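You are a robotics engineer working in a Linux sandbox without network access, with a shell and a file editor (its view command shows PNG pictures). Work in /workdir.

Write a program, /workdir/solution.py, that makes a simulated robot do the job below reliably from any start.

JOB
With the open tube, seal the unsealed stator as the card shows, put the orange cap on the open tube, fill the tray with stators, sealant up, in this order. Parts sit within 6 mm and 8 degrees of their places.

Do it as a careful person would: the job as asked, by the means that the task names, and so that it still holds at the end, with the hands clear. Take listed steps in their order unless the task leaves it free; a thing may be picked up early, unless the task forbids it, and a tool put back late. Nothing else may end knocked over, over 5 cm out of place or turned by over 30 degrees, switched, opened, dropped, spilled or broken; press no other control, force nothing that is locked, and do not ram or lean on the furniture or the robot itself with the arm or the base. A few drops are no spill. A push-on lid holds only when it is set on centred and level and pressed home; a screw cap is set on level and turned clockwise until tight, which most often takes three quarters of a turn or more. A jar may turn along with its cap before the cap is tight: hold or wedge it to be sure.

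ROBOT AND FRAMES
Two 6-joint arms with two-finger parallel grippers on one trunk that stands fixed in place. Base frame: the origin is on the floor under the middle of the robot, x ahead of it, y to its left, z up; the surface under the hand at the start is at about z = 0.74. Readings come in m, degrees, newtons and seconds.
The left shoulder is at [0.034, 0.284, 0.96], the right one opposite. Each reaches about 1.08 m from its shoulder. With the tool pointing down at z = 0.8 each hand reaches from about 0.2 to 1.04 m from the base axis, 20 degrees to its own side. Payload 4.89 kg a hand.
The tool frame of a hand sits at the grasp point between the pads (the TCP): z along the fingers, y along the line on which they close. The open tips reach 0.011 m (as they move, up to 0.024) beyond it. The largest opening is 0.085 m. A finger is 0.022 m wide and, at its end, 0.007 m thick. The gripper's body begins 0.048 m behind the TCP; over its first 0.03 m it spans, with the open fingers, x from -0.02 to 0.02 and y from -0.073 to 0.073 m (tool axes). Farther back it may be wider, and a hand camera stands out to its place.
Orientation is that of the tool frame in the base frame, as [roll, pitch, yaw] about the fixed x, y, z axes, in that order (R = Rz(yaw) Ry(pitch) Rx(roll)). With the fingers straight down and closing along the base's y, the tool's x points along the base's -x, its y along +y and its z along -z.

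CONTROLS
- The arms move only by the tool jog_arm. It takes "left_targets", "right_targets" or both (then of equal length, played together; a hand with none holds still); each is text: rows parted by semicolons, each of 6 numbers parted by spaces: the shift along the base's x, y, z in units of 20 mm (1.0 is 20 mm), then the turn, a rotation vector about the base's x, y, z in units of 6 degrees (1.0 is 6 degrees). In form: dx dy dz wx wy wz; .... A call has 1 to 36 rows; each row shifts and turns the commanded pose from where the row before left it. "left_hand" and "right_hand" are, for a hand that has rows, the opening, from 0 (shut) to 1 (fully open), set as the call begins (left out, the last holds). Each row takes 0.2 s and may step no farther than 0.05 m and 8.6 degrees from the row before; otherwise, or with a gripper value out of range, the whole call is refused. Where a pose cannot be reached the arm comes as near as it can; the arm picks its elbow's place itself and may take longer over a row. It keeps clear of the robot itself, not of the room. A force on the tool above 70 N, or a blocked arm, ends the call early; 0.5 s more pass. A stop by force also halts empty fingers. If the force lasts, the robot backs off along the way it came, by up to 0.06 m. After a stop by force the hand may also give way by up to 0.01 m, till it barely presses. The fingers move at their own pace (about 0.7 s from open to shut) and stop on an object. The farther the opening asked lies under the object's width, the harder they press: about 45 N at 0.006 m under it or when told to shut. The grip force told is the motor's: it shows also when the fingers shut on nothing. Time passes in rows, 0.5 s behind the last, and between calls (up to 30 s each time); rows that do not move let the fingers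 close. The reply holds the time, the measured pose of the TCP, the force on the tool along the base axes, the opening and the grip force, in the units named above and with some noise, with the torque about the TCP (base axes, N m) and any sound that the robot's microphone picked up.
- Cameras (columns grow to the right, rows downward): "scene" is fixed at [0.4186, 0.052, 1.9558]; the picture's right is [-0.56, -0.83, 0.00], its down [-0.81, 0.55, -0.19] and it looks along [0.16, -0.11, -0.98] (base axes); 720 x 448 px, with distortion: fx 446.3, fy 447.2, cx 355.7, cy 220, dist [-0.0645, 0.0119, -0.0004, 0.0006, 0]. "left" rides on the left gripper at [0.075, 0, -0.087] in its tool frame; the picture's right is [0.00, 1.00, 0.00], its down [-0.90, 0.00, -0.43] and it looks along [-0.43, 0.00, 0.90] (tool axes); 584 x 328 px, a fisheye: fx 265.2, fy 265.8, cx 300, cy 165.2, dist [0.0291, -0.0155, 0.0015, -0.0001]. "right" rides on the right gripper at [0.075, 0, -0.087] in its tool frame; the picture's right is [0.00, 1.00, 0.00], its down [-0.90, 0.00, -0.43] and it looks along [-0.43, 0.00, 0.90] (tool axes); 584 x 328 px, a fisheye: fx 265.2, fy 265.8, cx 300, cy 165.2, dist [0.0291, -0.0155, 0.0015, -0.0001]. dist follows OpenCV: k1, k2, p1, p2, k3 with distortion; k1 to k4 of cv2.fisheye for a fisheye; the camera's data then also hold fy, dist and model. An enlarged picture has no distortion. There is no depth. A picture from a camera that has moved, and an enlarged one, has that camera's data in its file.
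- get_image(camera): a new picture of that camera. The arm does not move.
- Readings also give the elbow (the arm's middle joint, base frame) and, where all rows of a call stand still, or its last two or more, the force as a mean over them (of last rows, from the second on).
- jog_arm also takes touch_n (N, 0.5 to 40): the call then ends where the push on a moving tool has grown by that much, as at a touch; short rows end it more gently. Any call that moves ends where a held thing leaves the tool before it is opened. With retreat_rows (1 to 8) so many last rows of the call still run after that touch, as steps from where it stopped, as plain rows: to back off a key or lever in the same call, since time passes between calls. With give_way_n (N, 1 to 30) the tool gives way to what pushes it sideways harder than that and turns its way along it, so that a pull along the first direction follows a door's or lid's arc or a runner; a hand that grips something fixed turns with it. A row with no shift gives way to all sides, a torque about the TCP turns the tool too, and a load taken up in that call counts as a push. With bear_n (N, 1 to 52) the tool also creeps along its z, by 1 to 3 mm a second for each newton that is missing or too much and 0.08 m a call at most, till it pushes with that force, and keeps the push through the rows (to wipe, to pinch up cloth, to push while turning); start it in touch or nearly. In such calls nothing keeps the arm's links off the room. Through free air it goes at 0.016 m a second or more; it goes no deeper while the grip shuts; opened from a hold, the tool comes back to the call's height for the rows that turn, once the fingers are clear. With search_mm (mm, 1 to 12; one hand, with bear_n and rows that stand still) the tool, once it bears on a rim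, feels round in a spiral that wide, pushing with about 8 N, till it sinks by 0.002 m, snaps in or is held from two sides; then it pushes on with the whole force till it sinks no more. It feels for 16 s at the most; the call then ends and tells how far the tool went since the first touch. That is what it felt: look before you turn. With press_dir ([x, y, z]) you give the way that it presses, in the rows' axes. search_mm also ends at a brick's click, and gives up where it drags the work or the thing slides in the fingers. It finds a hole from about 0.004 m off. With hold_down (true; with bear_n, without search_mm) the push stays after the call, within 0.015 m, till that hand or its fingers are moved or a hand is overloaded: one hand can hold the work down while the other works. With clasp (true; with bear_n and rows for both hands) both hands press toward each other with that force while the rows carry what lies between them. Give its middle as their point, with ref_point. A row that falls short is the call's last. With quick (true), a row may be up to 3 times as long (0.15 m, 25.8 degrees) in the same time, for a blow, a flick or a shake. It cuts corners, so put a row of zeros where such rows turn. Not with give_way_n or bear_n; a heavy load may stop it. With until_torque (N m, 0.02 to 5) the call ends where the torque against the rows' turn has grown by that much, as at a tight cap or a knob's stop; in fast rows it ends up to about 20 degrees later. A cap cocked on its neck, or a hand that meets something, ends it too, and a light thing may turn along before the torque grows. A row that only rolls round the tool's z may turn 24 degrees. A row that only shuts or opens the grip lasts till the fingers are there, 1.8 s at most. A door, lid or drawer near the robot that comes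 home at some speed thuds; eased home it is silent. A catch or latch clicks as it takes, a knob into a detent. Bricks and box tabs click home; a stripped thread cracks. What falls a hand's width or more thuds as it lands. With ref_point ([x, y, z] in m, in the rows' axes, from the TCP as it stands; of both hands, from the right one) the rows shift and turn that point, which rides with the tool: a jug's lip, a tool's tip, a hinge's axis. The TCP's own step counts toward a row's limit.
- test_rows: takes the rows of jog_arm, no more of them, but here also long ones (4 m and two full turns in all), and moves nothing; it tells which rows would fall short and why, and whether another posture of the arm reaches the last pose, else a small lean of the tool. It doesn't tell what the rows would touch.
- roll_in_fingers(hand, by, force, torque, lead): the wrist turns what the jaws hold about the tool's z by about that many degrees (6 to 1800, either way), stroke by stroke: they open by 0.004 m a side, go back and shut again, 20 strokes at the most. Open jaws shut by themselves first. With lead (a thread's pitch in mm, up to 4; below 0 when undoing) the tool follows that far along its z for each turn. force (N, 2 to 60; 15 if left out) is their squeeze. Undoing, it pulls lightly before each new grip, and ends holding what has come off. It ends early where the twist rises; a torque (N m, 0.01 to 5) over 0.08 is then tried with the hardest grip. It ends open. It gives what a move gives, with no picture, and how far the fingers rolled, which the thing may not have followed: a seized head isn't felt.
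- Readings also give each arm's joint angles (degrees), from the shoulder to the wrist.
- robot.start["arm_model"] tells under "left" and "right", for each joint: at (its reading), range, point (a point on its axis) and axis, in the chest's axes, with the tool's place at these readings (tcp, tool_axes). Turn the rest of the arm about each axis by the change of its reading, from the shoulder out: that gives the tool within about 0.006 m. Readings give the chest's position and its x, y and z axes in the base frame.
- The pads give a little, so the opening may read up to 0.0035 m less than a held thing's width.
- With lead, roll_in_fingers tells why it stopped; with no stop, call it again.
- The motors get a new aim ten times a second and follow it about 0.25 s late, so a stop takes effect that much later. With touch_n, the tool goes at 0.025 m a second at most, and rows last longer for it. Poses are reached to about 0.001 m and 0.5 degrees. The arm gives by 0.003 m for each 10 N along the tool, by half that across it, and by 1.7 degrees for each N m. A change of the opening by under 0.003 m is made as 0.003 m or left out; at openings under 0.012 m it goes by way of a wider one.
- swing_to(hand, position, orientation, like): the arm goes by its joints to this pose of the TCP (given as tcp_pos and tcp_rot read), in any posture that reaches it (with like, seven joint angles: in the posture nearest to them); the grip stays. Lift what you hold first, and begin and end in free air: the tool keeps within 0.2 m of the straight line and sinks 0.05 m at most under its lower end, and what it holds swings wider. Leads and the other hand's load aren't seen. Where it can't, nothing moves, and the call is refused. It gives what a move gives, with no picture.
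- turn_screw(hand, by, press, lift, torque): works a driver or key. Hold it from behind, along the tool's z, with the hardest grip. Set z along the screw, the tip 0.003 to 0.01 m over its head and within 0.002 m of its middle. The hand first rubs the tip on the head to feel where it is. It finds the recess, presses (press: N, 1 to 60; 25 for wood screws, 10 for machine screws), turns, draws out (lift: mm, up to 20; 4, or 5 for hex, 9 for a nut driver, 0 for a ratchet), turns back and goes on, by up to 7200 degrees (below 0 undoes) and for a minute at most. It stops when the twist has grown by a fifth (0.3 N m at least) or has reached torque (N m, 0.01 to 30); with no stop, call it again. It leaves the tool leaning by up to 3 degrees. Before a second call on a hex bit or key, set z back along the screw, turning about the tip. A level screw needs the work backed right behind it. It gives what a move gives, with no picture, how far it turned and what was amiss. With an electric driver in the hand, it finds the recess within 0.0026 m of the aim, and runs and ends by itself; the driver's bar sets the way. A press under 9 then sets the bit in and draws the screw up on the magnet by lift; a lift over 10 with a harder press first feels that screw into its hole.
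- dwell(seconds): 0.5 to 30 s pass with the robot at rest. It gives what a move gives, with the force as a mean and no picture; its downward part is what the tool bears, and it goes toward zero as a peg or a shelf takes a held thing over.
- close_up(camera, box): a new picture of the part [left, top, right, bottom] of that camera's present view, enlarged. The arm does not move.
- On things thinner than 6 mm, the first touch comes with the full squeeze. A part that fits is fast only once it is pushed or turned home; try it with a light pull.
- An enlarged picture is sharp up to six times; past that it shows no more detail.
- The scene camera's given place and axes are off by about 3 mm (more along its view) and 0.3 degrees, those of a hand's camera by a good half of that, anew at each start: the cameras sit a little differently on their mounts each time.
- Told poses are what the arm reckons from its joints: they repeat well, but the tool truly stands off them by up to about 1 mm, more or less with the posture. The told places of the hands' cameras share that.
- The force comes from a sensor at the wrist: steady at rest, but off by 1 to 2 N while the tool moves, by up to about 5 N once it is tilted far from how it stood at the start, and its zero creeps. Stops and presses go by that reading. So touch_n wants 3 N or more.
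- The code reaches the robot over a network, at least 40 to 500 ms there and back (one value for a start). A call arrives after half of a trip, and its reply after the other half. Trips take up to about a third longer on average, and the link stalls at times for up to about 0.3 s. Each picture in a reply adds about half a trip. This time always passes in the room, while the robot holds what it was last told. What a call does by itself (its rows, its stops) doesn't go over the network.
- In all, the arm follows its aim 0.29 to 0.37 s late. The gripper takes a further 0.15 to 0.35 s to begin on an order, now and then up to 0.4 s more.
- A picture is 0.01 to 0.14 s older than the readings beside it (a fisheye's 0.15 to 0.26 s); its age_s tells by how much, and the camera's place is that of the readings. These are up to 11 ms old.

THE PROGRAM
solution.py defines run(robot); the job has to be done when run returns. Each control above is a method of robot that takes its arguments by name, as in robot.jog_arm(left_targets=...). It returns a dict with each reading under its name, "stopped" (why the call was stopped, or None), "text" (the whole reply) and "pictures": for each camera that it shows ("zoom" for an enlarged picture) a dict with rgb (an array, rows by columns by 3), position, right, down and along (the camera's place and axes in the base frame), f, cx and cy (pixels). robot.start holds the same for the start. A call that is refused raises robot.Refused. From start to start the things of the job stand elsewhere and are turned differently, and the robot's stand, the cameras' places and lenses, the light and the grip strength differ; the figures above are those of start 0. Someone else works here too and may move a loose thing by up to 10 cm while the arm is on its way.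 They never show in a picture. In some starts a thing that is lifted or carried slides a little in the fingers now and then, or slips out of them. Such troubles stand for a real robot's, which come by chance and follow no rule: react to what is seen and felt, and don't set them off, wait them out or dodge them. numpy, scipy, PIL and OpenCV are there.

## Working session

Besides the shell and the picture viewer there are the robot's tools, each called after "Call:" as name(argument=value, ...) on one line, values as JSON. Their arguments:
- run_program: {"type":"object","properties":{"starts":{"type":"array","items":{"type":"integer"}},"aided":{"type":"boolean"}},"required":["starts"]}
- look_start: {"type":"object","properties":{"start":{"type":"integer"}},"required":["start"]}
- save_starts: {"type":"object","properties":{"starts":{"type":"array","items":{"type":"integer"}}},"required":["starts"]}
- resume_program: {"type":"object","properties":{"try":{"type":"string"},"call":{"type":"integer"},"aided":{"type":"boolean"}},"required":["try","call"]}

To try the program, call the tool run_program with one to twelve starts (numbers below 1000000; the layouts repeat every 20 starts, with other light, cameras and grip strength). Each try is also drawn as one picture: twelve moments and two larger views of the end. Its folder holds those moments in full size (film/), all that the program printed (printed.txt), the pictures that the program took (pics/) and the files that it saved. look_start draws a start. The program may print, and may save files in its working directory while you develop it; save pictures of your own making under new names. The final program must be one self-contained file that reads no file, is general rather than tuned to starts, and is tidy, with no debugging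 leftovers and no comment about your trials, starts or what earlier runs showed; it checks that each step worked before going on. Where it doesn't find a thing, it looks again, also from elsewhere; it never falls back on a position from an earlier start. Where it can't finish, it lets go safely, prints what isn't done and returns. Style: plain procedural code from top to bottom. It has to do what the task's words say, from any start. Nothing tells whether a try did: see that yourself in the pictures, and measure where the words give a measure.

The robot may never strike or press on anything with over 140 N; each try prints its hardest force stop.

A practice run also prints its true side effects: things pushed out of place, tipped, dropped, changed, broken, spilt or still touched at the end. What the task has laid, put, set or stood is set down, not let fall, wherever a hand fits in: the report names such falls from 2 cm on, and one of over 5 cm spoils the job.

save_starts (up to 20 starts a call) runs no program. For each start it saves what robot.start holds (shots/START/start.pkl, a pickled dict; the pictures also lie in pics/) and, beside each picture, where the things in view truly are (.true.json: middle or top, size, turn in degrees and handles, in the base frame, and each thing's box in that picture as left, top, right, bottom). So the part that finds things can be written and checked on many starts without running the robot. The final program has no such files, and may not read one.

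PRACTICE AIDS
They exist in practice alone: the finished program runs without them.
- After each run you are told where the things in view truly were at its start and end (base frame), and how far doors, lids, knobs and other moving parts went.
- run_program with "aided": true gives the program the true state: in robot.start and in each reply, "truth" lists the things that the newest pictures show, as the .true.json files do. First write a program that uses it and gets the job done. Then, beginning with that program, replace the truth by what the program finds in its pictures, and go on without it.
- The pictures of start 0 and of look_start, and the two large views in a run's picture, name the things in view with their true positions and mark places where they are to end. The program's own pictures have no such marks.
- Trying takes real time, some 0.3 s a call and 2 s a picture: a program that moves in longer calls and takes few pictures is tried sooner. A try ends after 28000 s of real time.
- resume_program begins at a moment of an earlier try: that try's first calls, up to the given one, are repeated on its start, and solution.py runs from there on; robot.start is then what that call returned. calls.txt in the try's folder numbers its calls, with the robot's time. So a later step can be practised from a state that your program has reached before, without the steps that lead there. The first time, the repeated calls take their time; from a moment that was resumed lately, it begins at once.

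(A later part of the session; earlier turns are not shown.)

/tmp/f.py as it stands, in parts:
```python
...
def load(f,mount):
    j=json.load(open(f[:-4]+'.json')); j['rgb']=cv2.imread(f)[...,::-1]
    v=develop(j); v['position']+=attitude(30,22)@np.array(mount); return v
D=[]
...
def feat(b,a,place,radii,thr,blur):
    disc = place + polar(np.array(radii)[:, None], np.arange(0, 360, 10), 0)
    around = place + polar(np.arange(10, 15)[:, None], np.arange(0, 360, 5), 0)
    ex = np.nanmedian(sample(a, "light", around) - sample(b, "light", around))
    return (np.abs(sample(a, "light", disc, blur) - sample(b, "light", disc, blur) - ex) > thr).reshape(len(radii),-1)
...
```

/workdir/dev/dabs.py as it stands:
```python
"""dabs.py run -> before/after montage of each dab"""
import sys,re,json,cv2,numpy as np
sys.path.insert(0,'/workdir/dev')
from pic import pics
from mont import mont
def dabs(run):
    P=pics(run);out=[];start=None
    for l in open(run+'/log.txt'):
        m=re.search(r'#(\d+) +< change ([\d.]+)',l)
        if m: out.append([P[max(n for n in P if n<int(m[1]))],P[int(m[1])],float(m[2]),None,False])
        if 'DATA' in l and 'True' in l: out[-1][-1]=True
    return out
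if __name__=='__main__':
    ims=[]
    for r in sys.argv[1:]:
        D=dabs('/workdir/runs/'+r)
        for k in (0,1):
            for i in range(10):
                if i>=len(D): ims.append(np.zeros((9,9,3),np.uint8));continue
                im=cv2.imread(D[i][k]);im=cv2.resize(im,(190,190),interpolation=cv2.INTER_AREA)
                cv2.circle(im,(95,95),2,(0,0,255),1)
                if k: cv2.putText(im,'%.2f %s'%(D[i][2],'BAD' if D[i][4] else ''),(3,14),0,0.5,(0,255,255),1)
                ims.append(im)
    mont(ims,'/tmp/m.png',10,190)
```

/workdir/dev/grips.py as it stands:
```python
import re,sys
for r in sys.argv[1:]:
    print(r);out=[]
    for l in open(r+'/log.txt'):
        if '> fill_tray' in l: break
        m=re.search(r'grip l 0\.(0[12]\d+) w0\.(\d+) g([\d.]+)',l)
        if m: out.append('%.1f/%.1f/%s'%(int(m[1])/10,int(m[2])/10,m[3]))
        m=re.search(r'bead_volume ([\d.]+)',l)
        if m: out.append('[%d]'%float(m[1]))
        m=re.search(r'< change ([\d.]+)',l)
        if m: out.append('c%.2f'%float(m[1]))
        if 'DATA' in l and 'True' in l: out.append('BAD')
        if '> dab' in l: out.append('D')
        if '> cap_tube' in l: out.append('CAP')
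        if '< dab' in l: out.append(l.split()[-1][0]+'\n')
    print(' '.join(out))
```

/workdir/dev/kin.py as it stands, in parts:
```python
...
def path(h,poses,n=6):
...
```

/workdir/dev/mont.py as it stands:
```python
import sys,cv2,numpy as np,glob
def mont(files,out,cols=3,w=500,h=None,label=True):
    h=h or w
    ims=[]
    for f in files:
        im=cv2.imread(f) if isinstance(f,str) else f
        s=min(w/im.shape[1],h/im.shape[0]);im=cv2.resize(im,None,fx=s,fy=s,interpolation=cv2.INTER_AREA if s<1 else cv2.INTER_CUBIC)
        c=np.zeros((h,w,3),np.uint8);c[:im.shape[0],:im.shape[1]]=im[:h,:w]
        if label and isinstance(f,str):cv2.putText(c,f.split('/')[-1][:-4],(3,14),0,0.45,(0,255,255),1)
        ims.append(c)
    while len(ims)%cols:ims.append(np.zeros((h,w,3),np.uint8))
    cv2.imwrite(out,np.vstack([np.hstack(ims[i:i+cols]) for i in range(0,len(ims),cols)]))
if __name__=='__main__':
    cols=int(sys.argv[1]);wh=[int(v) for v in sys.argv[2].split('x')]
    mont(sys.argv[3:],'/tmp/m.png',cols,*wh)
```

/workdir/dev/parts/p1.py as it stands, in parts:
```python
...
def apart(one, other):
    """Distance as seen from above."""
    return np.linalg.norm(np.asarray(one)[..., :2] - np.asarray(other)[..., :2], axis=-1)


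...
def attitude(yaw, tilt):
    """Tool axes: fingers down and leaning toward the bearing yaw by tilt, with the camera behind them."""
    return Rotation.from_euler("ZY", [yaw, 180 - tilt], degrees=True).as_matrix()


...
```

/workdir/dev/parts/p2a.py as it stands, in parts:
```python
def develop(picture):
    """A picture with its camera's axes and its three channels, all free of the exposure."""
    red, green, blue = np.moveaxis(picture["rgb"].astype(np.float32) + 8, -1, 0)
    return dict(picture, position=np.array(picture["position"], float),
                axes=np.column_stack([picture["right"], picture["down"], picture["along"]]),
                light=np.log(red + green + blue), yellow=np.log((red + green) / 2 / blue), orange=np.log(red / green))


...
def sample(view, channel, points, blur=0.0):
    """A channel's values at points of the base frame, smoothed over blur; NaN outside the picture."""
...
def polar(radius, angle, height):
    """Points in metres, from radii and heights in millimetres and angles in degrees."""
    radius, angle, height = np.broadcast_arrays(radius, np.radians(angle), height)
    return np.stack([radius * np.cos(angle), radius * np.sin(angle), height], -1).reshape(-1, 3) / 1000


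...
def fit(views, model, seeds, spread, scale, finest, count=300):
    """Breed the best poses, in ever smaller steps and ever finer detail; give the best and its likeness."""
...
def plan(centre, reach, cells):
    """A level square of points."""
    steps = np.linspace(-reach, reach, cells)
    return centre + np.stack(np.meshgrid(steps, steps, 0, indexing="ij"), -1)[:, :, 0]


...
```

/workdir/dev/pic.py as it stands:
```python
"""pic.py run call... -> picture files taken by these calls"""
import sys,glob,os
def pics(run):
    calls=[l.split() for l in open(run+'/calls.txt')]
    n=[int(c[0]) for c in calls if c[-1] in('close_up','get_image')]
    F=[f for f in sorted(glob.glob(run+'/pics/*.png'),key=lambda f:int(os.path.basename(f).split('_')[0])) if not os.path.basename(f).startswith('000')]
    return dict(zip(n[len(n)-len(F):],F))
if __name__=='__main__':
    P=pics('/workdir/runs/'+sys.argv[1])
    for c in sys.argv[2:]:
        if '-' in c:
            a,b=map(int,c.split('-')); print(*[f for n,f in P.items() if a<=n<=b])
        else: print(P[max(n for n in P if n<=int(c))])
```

View /tmp/m.png

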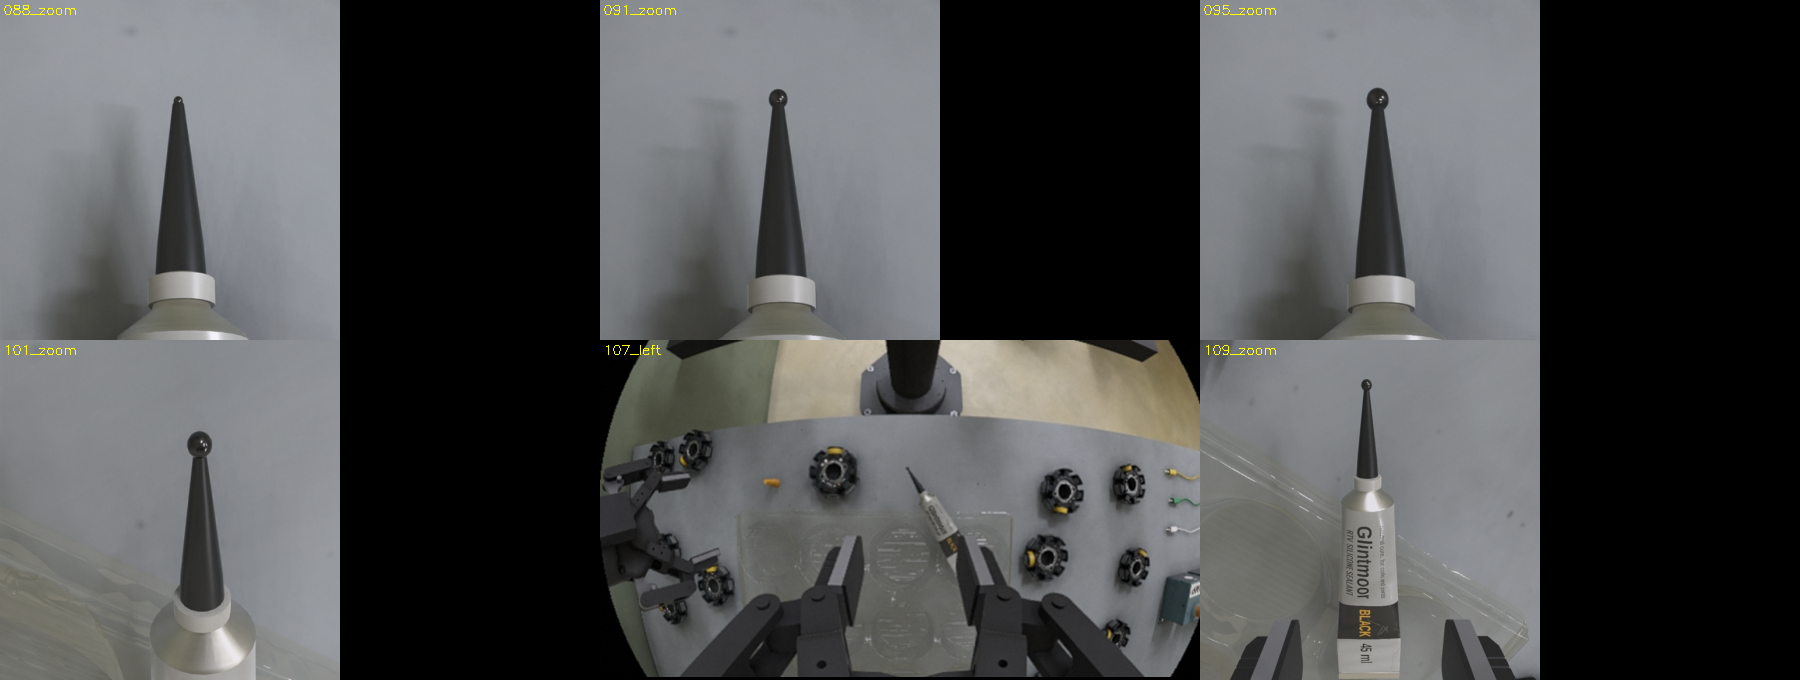

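```bash
cd /workdir && grep -B7 -A6 -E "< dab 0$" runs/043_start108/log.txt runs/043_start109/log.txt -h | cut -c1-175
```

```text
 353.9 #250    move l [0.5012 0.0999 0.8608] [30. 22.] err [-0.7 -0.2 -0. ] F[-0.7 -0.3 -1.3] w0.0292 g6.6
 353.9 #250    > see_nozzle ([0.0003 0.0003 0.    ])
 353.9 #252     fit nozzle_model ([0.4696 0.0823 0.7805 0.4809 0.2817 0.8303],0.6957)
 353.9 #252     < bead_volume 31.55
 353.9 #252    < see_nozzle 31.55
 355.8 #253    NOTE ['stopped in row 4 (left hand): the held thing left the tool; the commanded pose is now the measured one']
 355.8 #253    move l [0.5054 0.0184 0.8574] [30. 22.] err [-0.2  0.7  0.3] F[-1.   0.4 -0.7] w0.0259 g0.1 FAIL
 355.8 #253   < dab 0
 355.8 #253   > lay_tube ()
 357.2 #254    grip l 0.0450 w0.0451 g0.0
 357.2 #254   < lay_tube None
 357.2 #254   > draw_bead ()
 357.2 #255    fit nozzle_model ([ 0.4711 -0.01    0.7774  0.4248  0.1755  0.8881],0.2622)
 358.4 #256    grip l 0.0450 w0.0451 g0.0
--
 133.8 #83    > touch_joint ([ 0.4552 -0.2148  0.7626])
 147.7 #95     move l [ 0.4843 -0.1996  0.859 ] [30. 23.] err [ 0.  -0.  -0.1] F[-1.3 -0.2  0.3] w0.0292 g6.0
 147.7 #96     < change 0.6833
 147.7 #96    < touch_joint True
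 149.9 #97    move l [ 0.5369 -0.0985  0.8604] [30. 23.] err [ 0.4 -0.1 -0.4] F[-1.1 -0.5  0.6] w0.0292 g5.7
 149.9 #98    fit nozzle_model ([ 0.5084 -0.1141  0.7796  0.4944  0.2772  0.8239],0.6718)
 149.9 #98    < bead_volume 10.54
 149.9 #98   < dab 0
 149.9 #98   > lay_tube ()
 153.8 #99    move l [ 0.5142 -0.0376  0.7981] [ 86. -39.] err [ 0.8  0.5 -0.6] F[-0.8  1.2 -1.5] w0.0292 g5.9
 156.6 #100    move l [ 0.5142 -0.0376  0.7681] [ 86. -40.] err [ 0.2 -0.3  0.4] F[-1.   1.2 -1.3] w0.0292 g6.1
 158.0 #101    grip l 0.0450 w0.0451 g0.1
 158.0 #101   < lay_tube None
 158.0 #101   > draw_bead ()
--
 278.4 #197    grip l 0.0268 w0.0292 g6.8
 278.4 #197    < close_on_tube 6.8
 279.8 #198    move l [ 0.5129 -0.0361  0.7963] [ 86. -40.] err [-0.7 -0.6  0. ] F[-1.   1.3 -1.9] w0.0292 g6.3
 279.8 #198   < lift_tube True
 279.8 #198   > dab ([ 0.4767 -0.2077  0.74   -6.6848  0.      0.    ],[ 0.4763 -0.2098  0.74   -6.6012  0.      0.    ],[ 0.4888 -0.191   0.7645])
 281.8 #199    NOTE ['stopped in row 7 (left hand): the held thing left the tool; the commanded pose is now the measured one']
 281.8 #199    move l [ 0.538  -0.0956  0.861 ] [58. -9.] err [-12.6  30.  -31.4] F[ 0.3  0.5 -0.7] w0.0265 g0.0 FAIL
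 281.8 #199   < dab 0
 281.8 #199   > lay_tube ()
 283.2 #200    grip l 0.0450 w0.0451 g0.0
 283.2 #200   < lay_tube None
 283.2 #200   > draw_bead ()
 283.2 #201    fit nozzle_model ([ 0.4933 -0.1311  0.7783  0.3233  0.8497  0.4166],0.3352)
 283.2 #201    < bead_volume 29.66
--
 814.6 #540    grip l 0.0268 w0.0292 g8.4
 814.6 #540    < close_on_tube 8.4
 816.0 #541    move l [ 0.5124 -0.0351  0.7949] [ 86. -40.] err [ 0.1 -0.2 -0.3] F[-0.1  1.8 -2.1] w0.0292 g8.6
 816.0 #541   < lift_tube True
 816.0 #541   > dab ([ 0.477  -0.2082  0.74   -6.2998  0.      0.    ],[ 0.4759 -0.2094  0.74   -6.2089  0.      0.    ],[ 0.455  -0.207   0.7622])
 819.0 #542    NOTE ['stopped in row 13 (left hand): the held thing left the tool; the commanded pose is now the measured one']
 819.0 #542    move l [ 0.5403 -0.0961  0.8604] [30. 22.] err [-0.5 -1.   0.5] F[-0.2  0.5  0.7] w0.0259 g0.2 FAIL
 819.0 #542   < dab 0
 819.0 #542   > lay_tube ()
 820.6 #543    grip l 0.0450 w0.0451 g0.0
 820.6 #543   < lay_tube None
 820.6 #543   > draw_bead ()
 820.6 #544    fit nozzle_model ([ 0.5159 -0.1238  0.7808  0.3606  0.1877  0.9136],0.01466)
 821.9 #545    grip l 0.0450 w0.0451 g0.0
```

```bash
cd /workdir && sed -n '/> fill_tray/,$p' runs/043_start108/log.txt | grep -E "NOTE|FAIL|< take_stator|< inspect|< next_st|pocket_of [0-9]|fill_with" | cut -c1-135 | sed 's/  */ /g' | sed -n '26,75p'
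```

```text
 832.4 #555 < pocket_of 6
 839.4 #559 < next_stator ([0.4534 0.3527 0.74 ],([ 0.4851 -0.0196 0.74 ]))
 842.5 #561 < inspect ([ 0.4509 0.3531 0.74 -10.5903 0. 0. ],view)
 851.4 #565 < take_stator True
 863.0 #572 < pocket_of 2
 876.4 #580 < next_stator (None,())
 880.9 #581 < fill_with None
 880.9 #581 > fill_with (right)
 884.5 #583 < next_stator ([ 0.5929 -0.3127 0.74 ],([ 0.5434 -0.5136 0.74 ],[ 0.7357 -0.4266 0.74 ],[ 0.8588 -0.3999 0.74 ]))
 888.6 #585 < inspect ([ 0.5947 -0.3122 0.74 -4.0773 0. 0. ],view)
 896.7 #589 < take_stator True
 907.4 #596 < pocket_of 8
 911.1 #598 < next_stator ([ 0.8582 -0.3995 0.74 ],([ 0.5443 -0.512 0.74 ],[ 0.7357 -0.4267 0.74 ]))
 915.5 #600 < inspect ([ 0.8625 -0.3989 0.74 -3.9856 0. 0. ],view)
 923.5 #604 < take_stator True
 934.6 #611 < pocket_of 4
 939.2 #613 < next_stator ([ 0.7361 -0.4273 0.74 ],([ 0.5438 -0.5127 0.74 ]))
 943.4 #615 < inspect ([ 0.736 -0.4292 0.74 99.8085 0. 0. ],view)
 952.1 #619 < take_stator True
 963.6 #626 < pocket_of 0
 966.9 #628 < next_stator ([ 0.5438 -0.5135 0.74 ],())
 971.6 #630 < inspect ([ 0.5392 -0.5114 0.74 -177.1522 0. 0. ],view)
 980.2 #634 < take_stator True
 994.1 #641 < pocket_of 9
1002.4 #645 < next_stator ([ 0.8956 -0.0065 0.74 ],([ 0.4788 -0.2422 0.74 ],[ 0.4865 -0.0119 0.74 ],[ 0.4866 -0.0119 0.74 ]))
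1008.7 #649 < inspect ([ 0.8818 -0.0368 0.74 2.2696 0. 0. ],view)
1008.7 #649 < pocket_of 9
1008.7 #649 < pocket_of 9
1015.6 #653 < next_stator ([ 0.8949 -0.0052 0.74 ],([ 0.4787 -0.2424 0.74 ],[ 0.487 -0.0123 0.74 ]))
1022.1 #657 < inspect ([ 0.8821 -0.0366 0.74 2.2906 0. 0. ],view)
1022.1 #657 < pocket_of 9
1022.1 #657 < pocket_of 9
1029.1 #661 < next_stator ([ 0.8964 -0.0049 0.74 ],([ 0.4782 -0.2423 0.74 ],[ 0.4873 -0.0123 0.74 ]))
1035.6 #665 < inspect ([ 0.8821 -0.0364 0.74 2.3337 0. 0. ],view)
1035.6 #665 < pocket_of 9
1035.6 #665 < pocket_of 9
1042.5 #669 < next_stator ([ 0.8957 -0.0067 0.74 ],([ 0.4782 -0.2419 0.74 ],[ 0.4868 -0.0121 0.74 ],[ 0.4867 -0.0121 0.74 ]))
1048.9 #673 < inspect ([ 0.882 -0.0366 0.74 2.3725 0. 0. ],view)
1048.9 #673 < pocket_of 9
1048.9 #673 < pocket_of 9
1056.0 #677 < next_stator ([ 0.8996 -0.0059 0.74 ],([ 0.4785 -0.2424 0.74 ],[ 0.4867 -0.0126 0.74 ],[ 0.4867 -0.0124 0.74 ]))
1062.4 #681 < inspect ([ 0.8819 -0.0363 0.74 2.3007 0. 0. ],view)
1062.4 #681 < pocket_of 9
1062.4 #681 < pocket_of 9
1069.3 #685 < next_stator ([ 0.8963 -0.0058 0.74 ],([ 0.4786 -0.2423 0.74 ],[ 0.4869 -0.0121 0.74 ],[ 0.4868 -0.0123 0.74 ]))
1075.7 #689 < inspect ([ 0.8819 -0.0365 0.74 2.1434 0. 0. ],view)
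1075.7 #689 < pocket_of 9
1075.7 #689 < pocket_of 9
1082.8 #693 < next_stator ([ 0.895 -0.0052 0.74 ],([ 0.4785 -0.2417 0.74 ],[ 0.4906 -0.0128 0.74 ]))
1089.2 #697 < inspect ([ 0.8822 -0.0365 0.74 2.2326 0. 0. ],view)
```

```bash
cd /workdir && sed -i 's/range(10)/range(11)/; s/m.png.,10,190/m.png'"'"',11,175/' dev/dabs.py && python3 dev/dabs.py 043_start108 043_start111 043_start114
```

```text
(no output)
```

View /tmp/m.png

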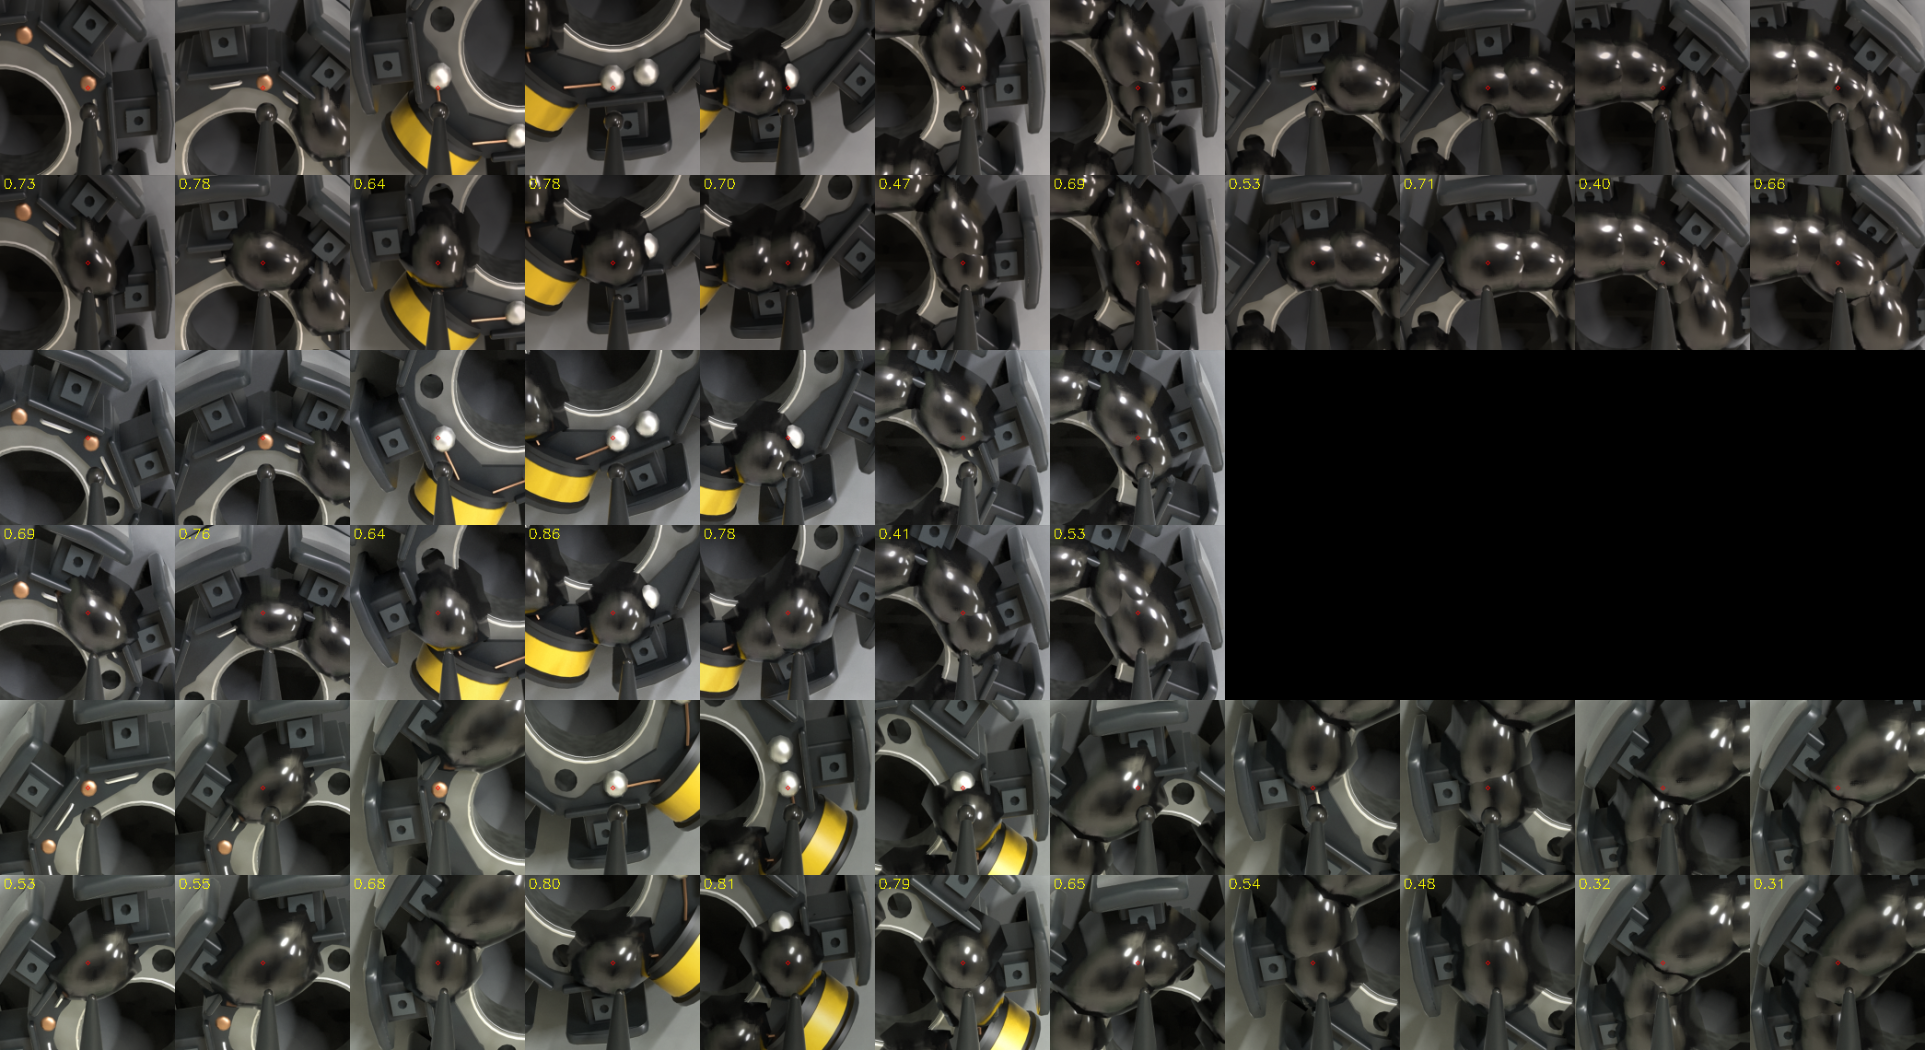

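```bash
cd /workdir && cat > /tmp/g.py <<'E'
exec(open('/tmp/f.py').read().split("if __name__")[0])
import glob
for run in sorted(glob.glob('/workdir/runs/043_start*')):
    P=pics(run);txt=open(run+'/log.txt').read()
    mount=[float(v) for v in re.search(r"'left': array\(\[(.*?)\]",txt)[1].split(',')]
    k=int(run[-3:])
    for n,m in enumerate(re.finditer(r'#(\d+) +> touch_joint \(\[(.*?)\].*?#(\d+) +< change',txt,re.S)):
        D.append((k,n,False,np.array(m[2].split(),float),load(P[int(m[1])+1],mount),load(P[int(m[3])],mount)))
import pickle
def shines(b,a,p,R=4,lv=0.7,tol=0.35):
    g=plan(p,R/1000,41).reshape(-1,3); g=g[apart(g,p)<R/1000]
    far=p+polar(np.arange(10,15)[:,None],np.arange(0,360,10),0)
    ex=np.nanmedian(sample(a,'light',far)-sample(b,'light',far))
    f,s=sample(b,'light',g),sample(a,'light',g)-ex
    base=np.nanmedian(sample(b,'light',far))
    return np.mean((f>base+lv)&(s>base+lv))*np.pi*R*R
for name,f in [('r1-3.5',lambda b,a,p:feat(b,a,p,np.arange(.5,3.6,.5),.12,.0003).mean()),('shine',shines),('shine3',lambda b,a,p:shines(b,a,p,3,0.9))]:
    print(name)
    for k in sorted({d[0] for d in D}):
        print(' ',k,' '.join(('[%.2f]' if bad else ' %.2f ')%f(b,a,p) for kk,n,bad,p,b,a in D if kk==k))
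E
python3 /tmp/g.py
```

```text
r1-3.5
  0  0.68  [0.82]  0.86   0.76   0.96   0.90   0.90  [0.15]  0.86   0.08 
  1  0.92  [0.42]  0.83   0.94   0.94   0.96   0.89  [0.00]  0.87   0.58 
  4  0.67  [0.70]  0.86   0.94   0.90   0.96   0.86  [0.09]  0.86   0.31 
  5  0.82  [0.79]  0.71   0.81   0.94   0.93   0.74  [0.51]  0.90   0.92 
  6  0.79  [0.75]  0.69   0.80   0.94   0.95   0.74  [0.68]  0.87   0.18 
  7  0.84  [0.18]  0.93   0.79   0.93   0.92   0.90  [0.23]  0.91   0.82 
  108  0.86   0.91   0.92   0.95   0.90   0.65   0.67   0.87   0.47   0.62   0.66 
  109  0.88   0.86   0.48   0.91   0.96   0.87   0.83   0.86   0.67   0.31   0.87 
  110  0.79   0.88   0.97   0.94   0.84   0.78   0.63   0.81   0.85   0.66 
  111  0.88   0.91   0.90   0.93   0.89   0.73   0.60 
  112  0.91   0.90   0.96   0.93   0.86   0.93   0.88   0.91   0.57 
  113  0.89   0.91   0.95   0.90   0.73   0.62   0.79   0.77   0.78 
  114  0.88   0.33   0.83   0.93   0.93   0.85   0.73   0.74   0.34   0.23   0.51 
  115  0.88 
shine
  0  0.00  [1.45]  0.32   0.00   0.00   3.82   0.64  [3.46]  1.05   10.58 
  1  0.04  [3.98]  0.00   0.00   0.12   0.08   0.00  [6.80]  0.00   7.41 
  4  0.56  [3.34]  0.52   0.00   2.41   1.65   0.16  [6.96]  1.69   7.81 
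  5  0.00  [0.52]  0.00   0.00   0.00   2.29   0.28  [2.62]  0.00   0.00 
  6  0.00  [0.68]  0.00   0.00   1.85   1.29   0.16  [0.00]  0.00   2.25 
  7  0.00  [4.31]  0.00   0.00   1.89   0.89   0.00  [7.57]  0.00   0.00 
  108  0.12   0.12   1.24   1.44   0.76   0.85   0.76   0.00   3.62   2.29   1.17 
  109  0.00   0.00   0.00   0.04   1.13   0.16   0.52   0.00   0.00   3.58   1.01 
  110  0.00   0.00   0.00   4.15   0.00   0.44   0.36   0.04   0.00   0.08 
  111  0.04   0.08   2.37   1.73   2.17   1.09   3.10 
  112  0.00   0.00   0.08   1.13   0.00   0.00   0.00   0.32   0.24 
  113  0.00   0.16   0.28   3.50   2.17   1.85   0.00   0.60   0.93 
  114  0.00   0.00   0.00   1.17   3.50   3.78   4.55   0.00   0.00   0.00   0.00 
  115  0.04 
shine3
  0  0.00  [0.43]  0.00   0.00   0.00   0.00   0.00  [1.11]  0.00   6.79 
  1  0.00  [1.64]  0.00   0.00   0.00   0.00   0.00  [2.13]  0.00   3.11 
  4  0.00  [1.64]  0.00   0.00   0.82   0.48   0.00  [3.07]  0.73   3.22 
  5  0.00  [0.27]  0.00   0.00   0.00   0.20   0.14  [1.00]  0.00   0.00 
  6  0.00  [0.27]  0.00   0.00   0.36   0.00   0.00  [0.00]  0.00   0.18 
  7  0.00  [2.98]  0.00   0.00   0.41   0.00   0.00  [3.41]  0.00   0.00 
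  108  0.00   0.00   0.25   0.25   0.09   0.00   0.02   0.00   0.68   0.75   0.11 
  109  0.00   0.00   0.00   0.00   0.02   0.00   0.00   0.00   0.00   1.39   0.00 
  110  0.00   0.00   0.00   2.20   0.00   0.00   0.00   0.00   0.00   0.00 
  111  0.00   0.00   0.36   0.57   0.34   0.43   0.91 
  112  0.00   0.00   0.00   0.07   0.00   0.00   0.00   0.00   0.09 
  113  0.00   0.00   0.00   1.61   0.75   0.89   0.00   0.11   0.30 
  114  0.00   0.00   0.00   0.45   2.25   2.45   0.84   0.00   0.00   0.00   0.00 
  115  0.00 
```

```bash
cd /workdir && ls dev/ dev/*.png 2>/dev/null | head -60 | tr '\n' ' '; ls runs/002_start0/pics runs/003_start0/pics | head -40 | tr '\n' ' '; ls /workdir
```

```text
dev/: an.py build.sh crop.py dabs.py ds.py e1.py e10.py e11.py e12.py e2.py e3.py e4.py e5.py e6.py e7.py e7h.py e8.py e9.py g0.py g1.py g2.py grips.py kin.py lib0.py mont.py parts parts_030 parts_041 pic.py rect.py resume.py sm.py trace.py vt.py runs/002_start0/pics: 000_left.json 000_left.png 000_right.json 000_right.png 000_scene.json 000_scene.png 001_zoom.json 001_zoom.png 002_zoom.json 002_zoom.png 003_zoom.json 003_zoom.png 004_zoom.json 004_zoom.png 005_zoom.json 005_zoom.png  runs/003_start0/pics: 000_left.json 000_left.png 000_right.json 000_right.png 000_scene.json 000_scene.png 002_zoom.json 002_zoom.png 004_zoom.json 004_zoom.png 007_zoom.json 007_zoom.png 009_zoom.json 009_zoom.png 012_zoom.json 012_zoom.png 014_right.json 014_right.png 015_zoom.json 015_zoom.png dev
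pics
runs
shots
solution.py
start0
```

```bash
cd /workdir && python3 dev/mont.py 4 480x400 runs/002_start0/pics/00[1-5]_zoom.png runs/003_start0/pics/01[25]_zoom.png runs/003_start0/pics/014_right.png
```

```text
(no output)
```

View /tmp/m.png

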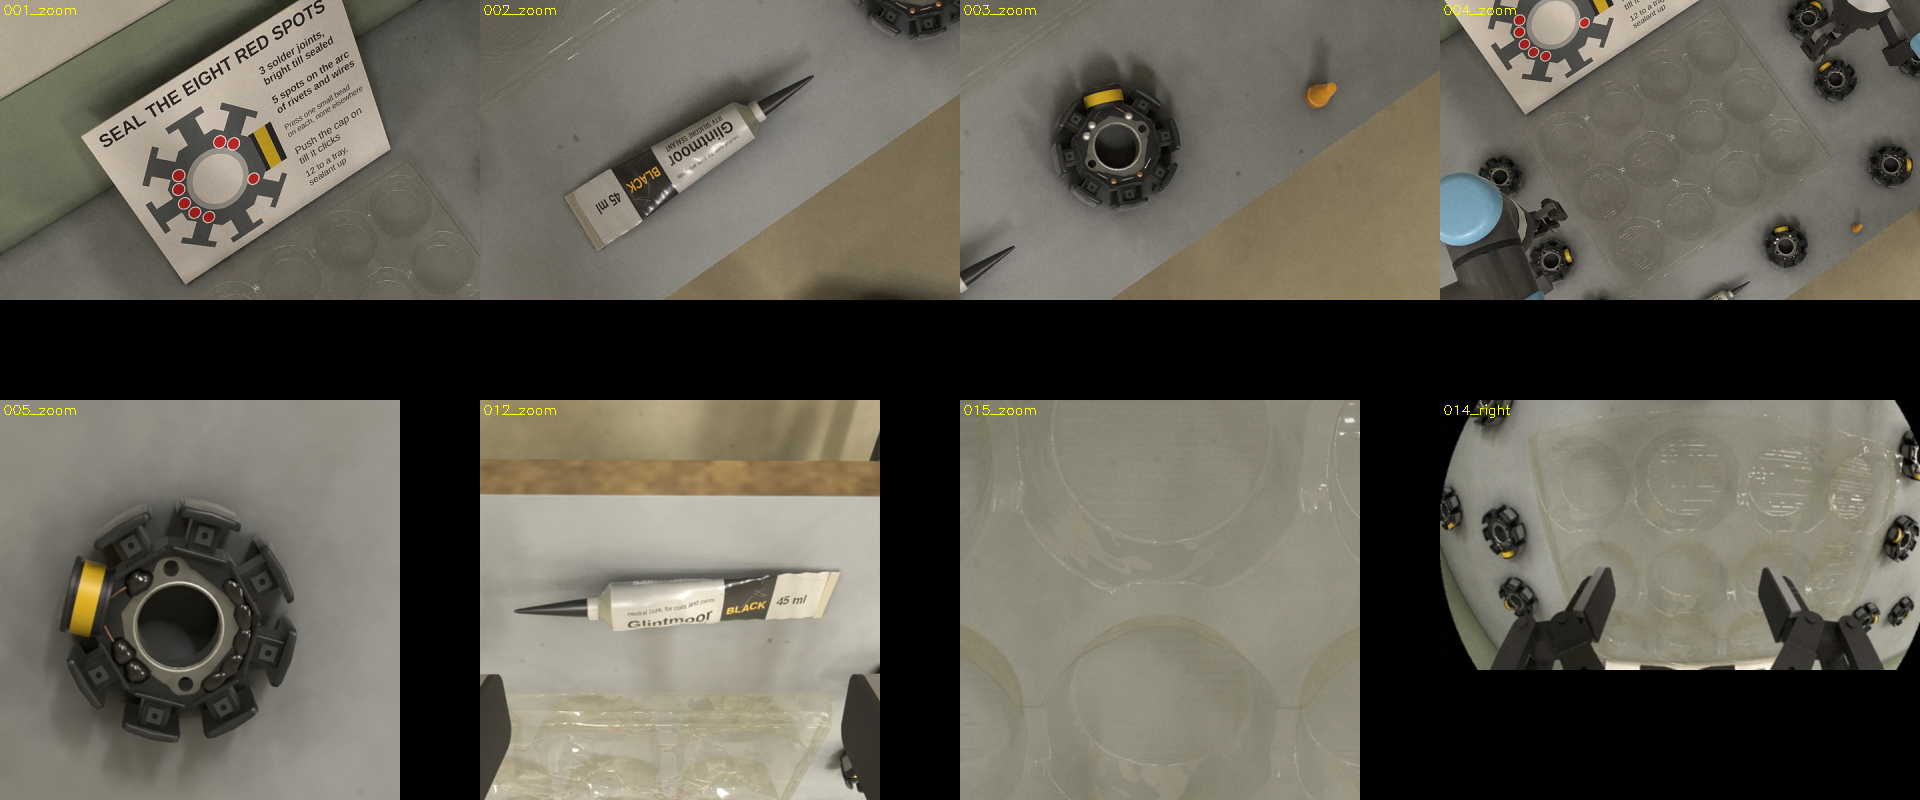

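```bash
cd /workdir && for r in 035_start2 036_start2 037_start1 038_start2 039_start3 040_start2; do echo $r $(wc -l < runs/$r/calls.txt) $(ls runs/$r/pics/*.png | wc -l) $(ls runs/$r/pics/*.png | tail -3 | xargs -n1 basename); done; python3 dev/grips.py runs/030_start[123] | cut -c1-200; python3 dev/mont.py 6 320x320 $(for r in 037_start1 038_start2 039_start3; do ls runs/$r/pics/*zoom.png | tail -6; done)
```

```text
035_start2 211 25 242_zoom.png 244_zoom.png 245_zoom.png
036_start2 194 12 225_zoom.png 227_zoom.png 229_zoom.png
037_start1 224 1 263_zoom.png
038_start2 230 1 270_zoom.png
039_start3 259 1 301_zoom.png
040_start2 242 1 208_zoom.png
runs/030_start1
[2] 26.6/29.2/5.2 [3] 25.6/29.2/8.5 [3] 25.0/29.2/10.3 [2] 24.6/29.2/10.8 [4] 24.3/29.2/12.1 [15] 24.0/29.2/12.5 [27] 27.6/29.7/4.0 27.2/29.7/3.9 26.8/29.7/4.3 26.5/29.7/5.8 D [26] [3] T
 [2] 23.8/29.2/12.2 [17] 23.5/29.2/12.7 [27] 26.3/29.7/5.8 D [27] [3] T
 [2] [2] 23.1/29.2/12.3 [18] 22.8/29.2/13.0 [47] 26.2/29.2/6.7 D [44] [2] T
 [2] 22.5/28.8/14.5 [33] 26.2/29.2/5.6 D [31] [2] T
 [2] [2] 22.4/29.2/16.6 [31] 26.0/29.2/6.0 D [29] [3] T
 [3] 22.6/29.2/15.3 [39] 25.9/29.2/6.2 D [39] [3] T
 [2] 22.7/29.2/12.9 [31] 25.9/29.2/6.6 D [31] [3] T
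 [3] [3] 22.4/29.2/17.1 [52] 25.9/29.2/8.1 D [52] [2] T
 CAP [3] 26.1/29.7/8.2 [2] [2] 26.3/29.7/8.1 [2] [2] 26.5/29.7/8.2 [2] [2] 26.7/29.7/8.1 [2] [2] 26.9/29.7/5.9 [2]
runs/030_start2
[3] 26.6/29.3/7.5 [2] 25.9/29.3/9.9 [3] 25.4/29.3/10.9 [7] 25.1/29.3/11.4 [18] 24.9/29.3/14.1 [37] 27.6/37.7/1.1 26.8/29.6/0.0 25.8/28.4/7.2 D [113] [3] T
 [3] 25.0/28.1/7.2 [3] 24.2/28.1/10.9 [6] 23.9/28.1/14.0 [22] 25.9/28.4/6.1 D [21] [2] T
 [2] 24.1/28.1/14.3 [22] 25.8/28.4/5.8 D [19] [2] T
 [3] 24.2/28.1/11.0 [7] 24.0/28.1/14.4 [19] 24.2/28.1/11.7 [26] 25.7/28.4/5.5 D [24] [2] T
 [3] 23.8/28.1/13.0 [17] 23.6/28.1/14.0 [31] 25.5/28.4/6.0 D [27] [5] T
 [3] 23.6/28.1/14.6 [18] 23.7/28.1/14.1 [33] 25.4/28.4/8.9 25.7/28.4/8.1 D [29] [2] T
 [2] [3] 23.7/28.1/13.2 [12] 23.4/28.1/14.1 [27] 25.9/28.4/6.2 D [26] [2] T
 [2] 23.3/28.1/14.5 [29] 25.9/28.4/5.5 D [29] [3] T
 CAP [2] 25.7/28.4/8.7 26.0/28.4/7.4 [2]
runs/030_start3
[2] 26.6/29.6/5.9 [3] 25.6/29.2/9.9 [2] 25.2/29.2/9.7 [3] 24.7/29.2/12.5 [13] 24.5/29.2/13.4 [24] 27.6/29.6/4.3 27.2/29.6/5.0 D [22] [13] F
 [14] 24.2/28.8/12.4 [27] 27.0/29.2/4.3 26.7/29.2/5.2 D [26] [3] T
 [2] [3] 23.8/29.2/14.6 [33] 26.4/29.2/6.7 D [31] [2] T
 [2] 23.8/29.2/15.1 [33] 26.4/29.2/6.8 D [31] [2] T
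 [2] 23.8/29.2/14.5 [22] 26.5/29.2/7.3 D [19] [12] F
 [12] 23.7/29.2/15.0 [35] 26.5/29.2/6.8 D [33] [3] T
 [3] 23.7/29.2/14.9 [35] 26.6/29.2/4.6 26.3/29.2/6.5 D [33] [8] T
 [8] [8] 23.7/29.2/15.2 [39] 26.2/29.2/6.5 D [37] [3] T
 [2] [2] 23.7/29.2/14.8 [21] 23.7/29.2/14.9 [39] 26.2/29.2/6.7 D [35] [2] T
 [3] 23.7/29.2/14.4 [19] 23.6/29.2/14.9 [42] 26.2/29.2/6.2 D [42] [4] T
```

View /tmp/m.png

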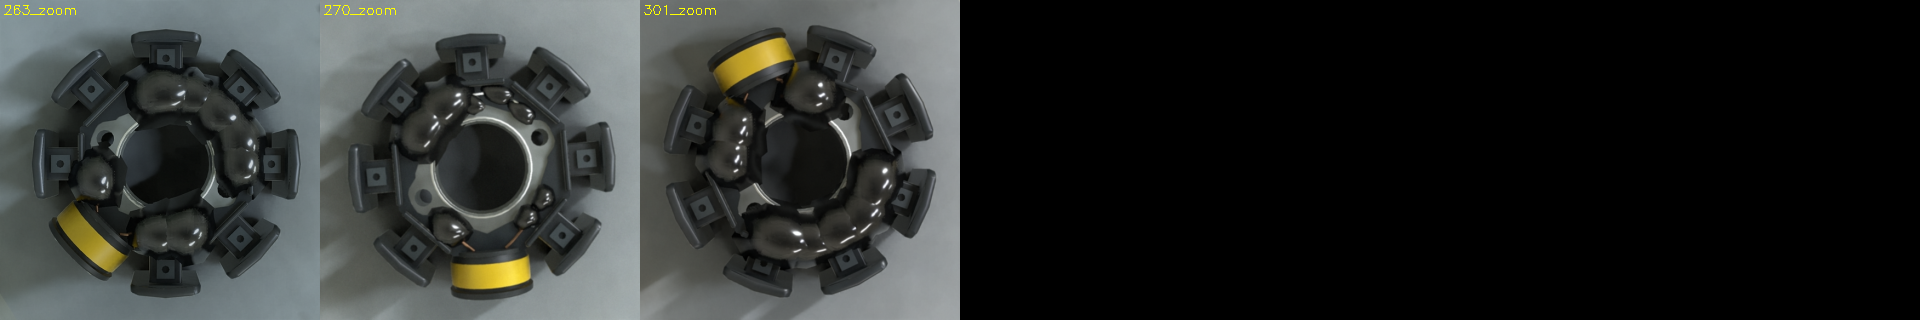

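```bash
cd /workdir && cat > /tmp/h.py <<'E'
import sys,re,json
sys.path.insert(0,'/workdir/dev')
import numpy as np,cv2
from pic import pics
from mont import mont
np.set_printoptions(precision=4,suppress=True)
for p in 'p1 p2a p2b p2c'.split(): exec(open(f'/workdir/dev/parts/{p}.py').read())
fs=[]
for k,calls,w in ((109,(289,318,409,483,559),[0.4763,-0.2098,0.74,-6.6,0,0]),(111,(242,274,304,334),[0.4295,-0.0946,0.74,6.8,0,0]),(110,(154,),[0.4796,-0.1141,0.7353,142.5,0,0])):
    run=f'/workdir/runs/043_start{k}';P=pics(run);txt=open(run+'/log.txt').read()
    mount=[float(v) for v in re.search(r"'right': array\(\[(.*?)\]",txt)[1].split(',')]
    for c in calls:
        f=P[c];j=json.load(open(f[:-4]+'.json')); j['rgb']=cv2.imread(f)[...,::-1];v=develop(j);v['position']+=attitude(120,20)@np.array(mount)
        w=np.array(w);fs.append(f)
        print(k,c,*fit([v],stator_model,w,[0.001,0.001,0,3,0,0],0.0005,0.0003), '| off', [round(fit([v],stator_model,w+d,[0.001,0.001,0,3,0,0],0.0005,0.0003)[1],2) for d in np.array([[.004,0,0,0,0,0],[0,.006,0,0,0,0],[0,0,0,15,0,0],[0.03,0,0,0,0,0]])])
mont(fs,'/tmp/m.png',5,300)
E
python3 /tmp/h.py
```

```text
109 289 [ 0.4766 -0.2099  0.74   -7.3379  0.      0.    ] 0.45982105 | off [np.float32(0.46), np.float32(0.22), np.float32(0.46), np.float32(0.1)]
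109 318 [ 0.4771 -0.2094  0.74   -6.5904  0.      0.    ] 0.44519407 | off [np.float32(0.45), np.float32(0.25), np.float32(0.34), np.float32(0.09)]
109 409 [ 0.4759 -0.2094  0.74   -6.2524  0.      0.    ] 0.43933982 | off [np.float32(0.44), np.float32(0.21), np.float32(0.32), np.float32(0.08)]
109 483 [ 0.476  -0.2095  0.74   -6.0718  0.      0.    ] 0.442564 | off [np.float32(0.44), np.float32(0.21), np.float32(0.33), np.float32(0.08)]
109 559 [ 0.4759 -0.2092  0.74   -6.1317  0.      0.    ] 0.44232327 | off [np.float32(0.44), np.float32(0.2), np.float32(0.32), np.float32(0.06)]
111 242 [ 0.4299 -0.0947  0.74    7.1067  0.      0.    ] 0.5436799 | off [np.float32(0.54), np.float32(0.24), np.float32(0.38), np.float32(0.13)]
111 274 [ 0.4296 -0.0944  0.74    6.6105  0.      0.    ] 0.48318216 | off [np.float32(0.48), np.float32(0.22), np.float32(0.48), np.float32(0.12)]
111 304 [ 0.4297 -0.0942  0.74    6.5237  0.      0.    ] 0.4775836 | off [np.float32(0.48), np.float32(0.22), np.float32(0.33), np.float32(0.11)]
111 334 [ 0.43   -0.0944  0.74    6.9021  0.      0.    ] 0.48318496 | off [np.float32(0.48), np.float32(0.22), np.float32(0.26), np.float32(0.12)]
110 154 [  0.4772  -0.1159   0.7353 144.2689   0.       0.    ] 0.45497343 | off [np.float32(0.25), np.float32(0.17), np.float32(0.26), np.float32(0.08)]
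```

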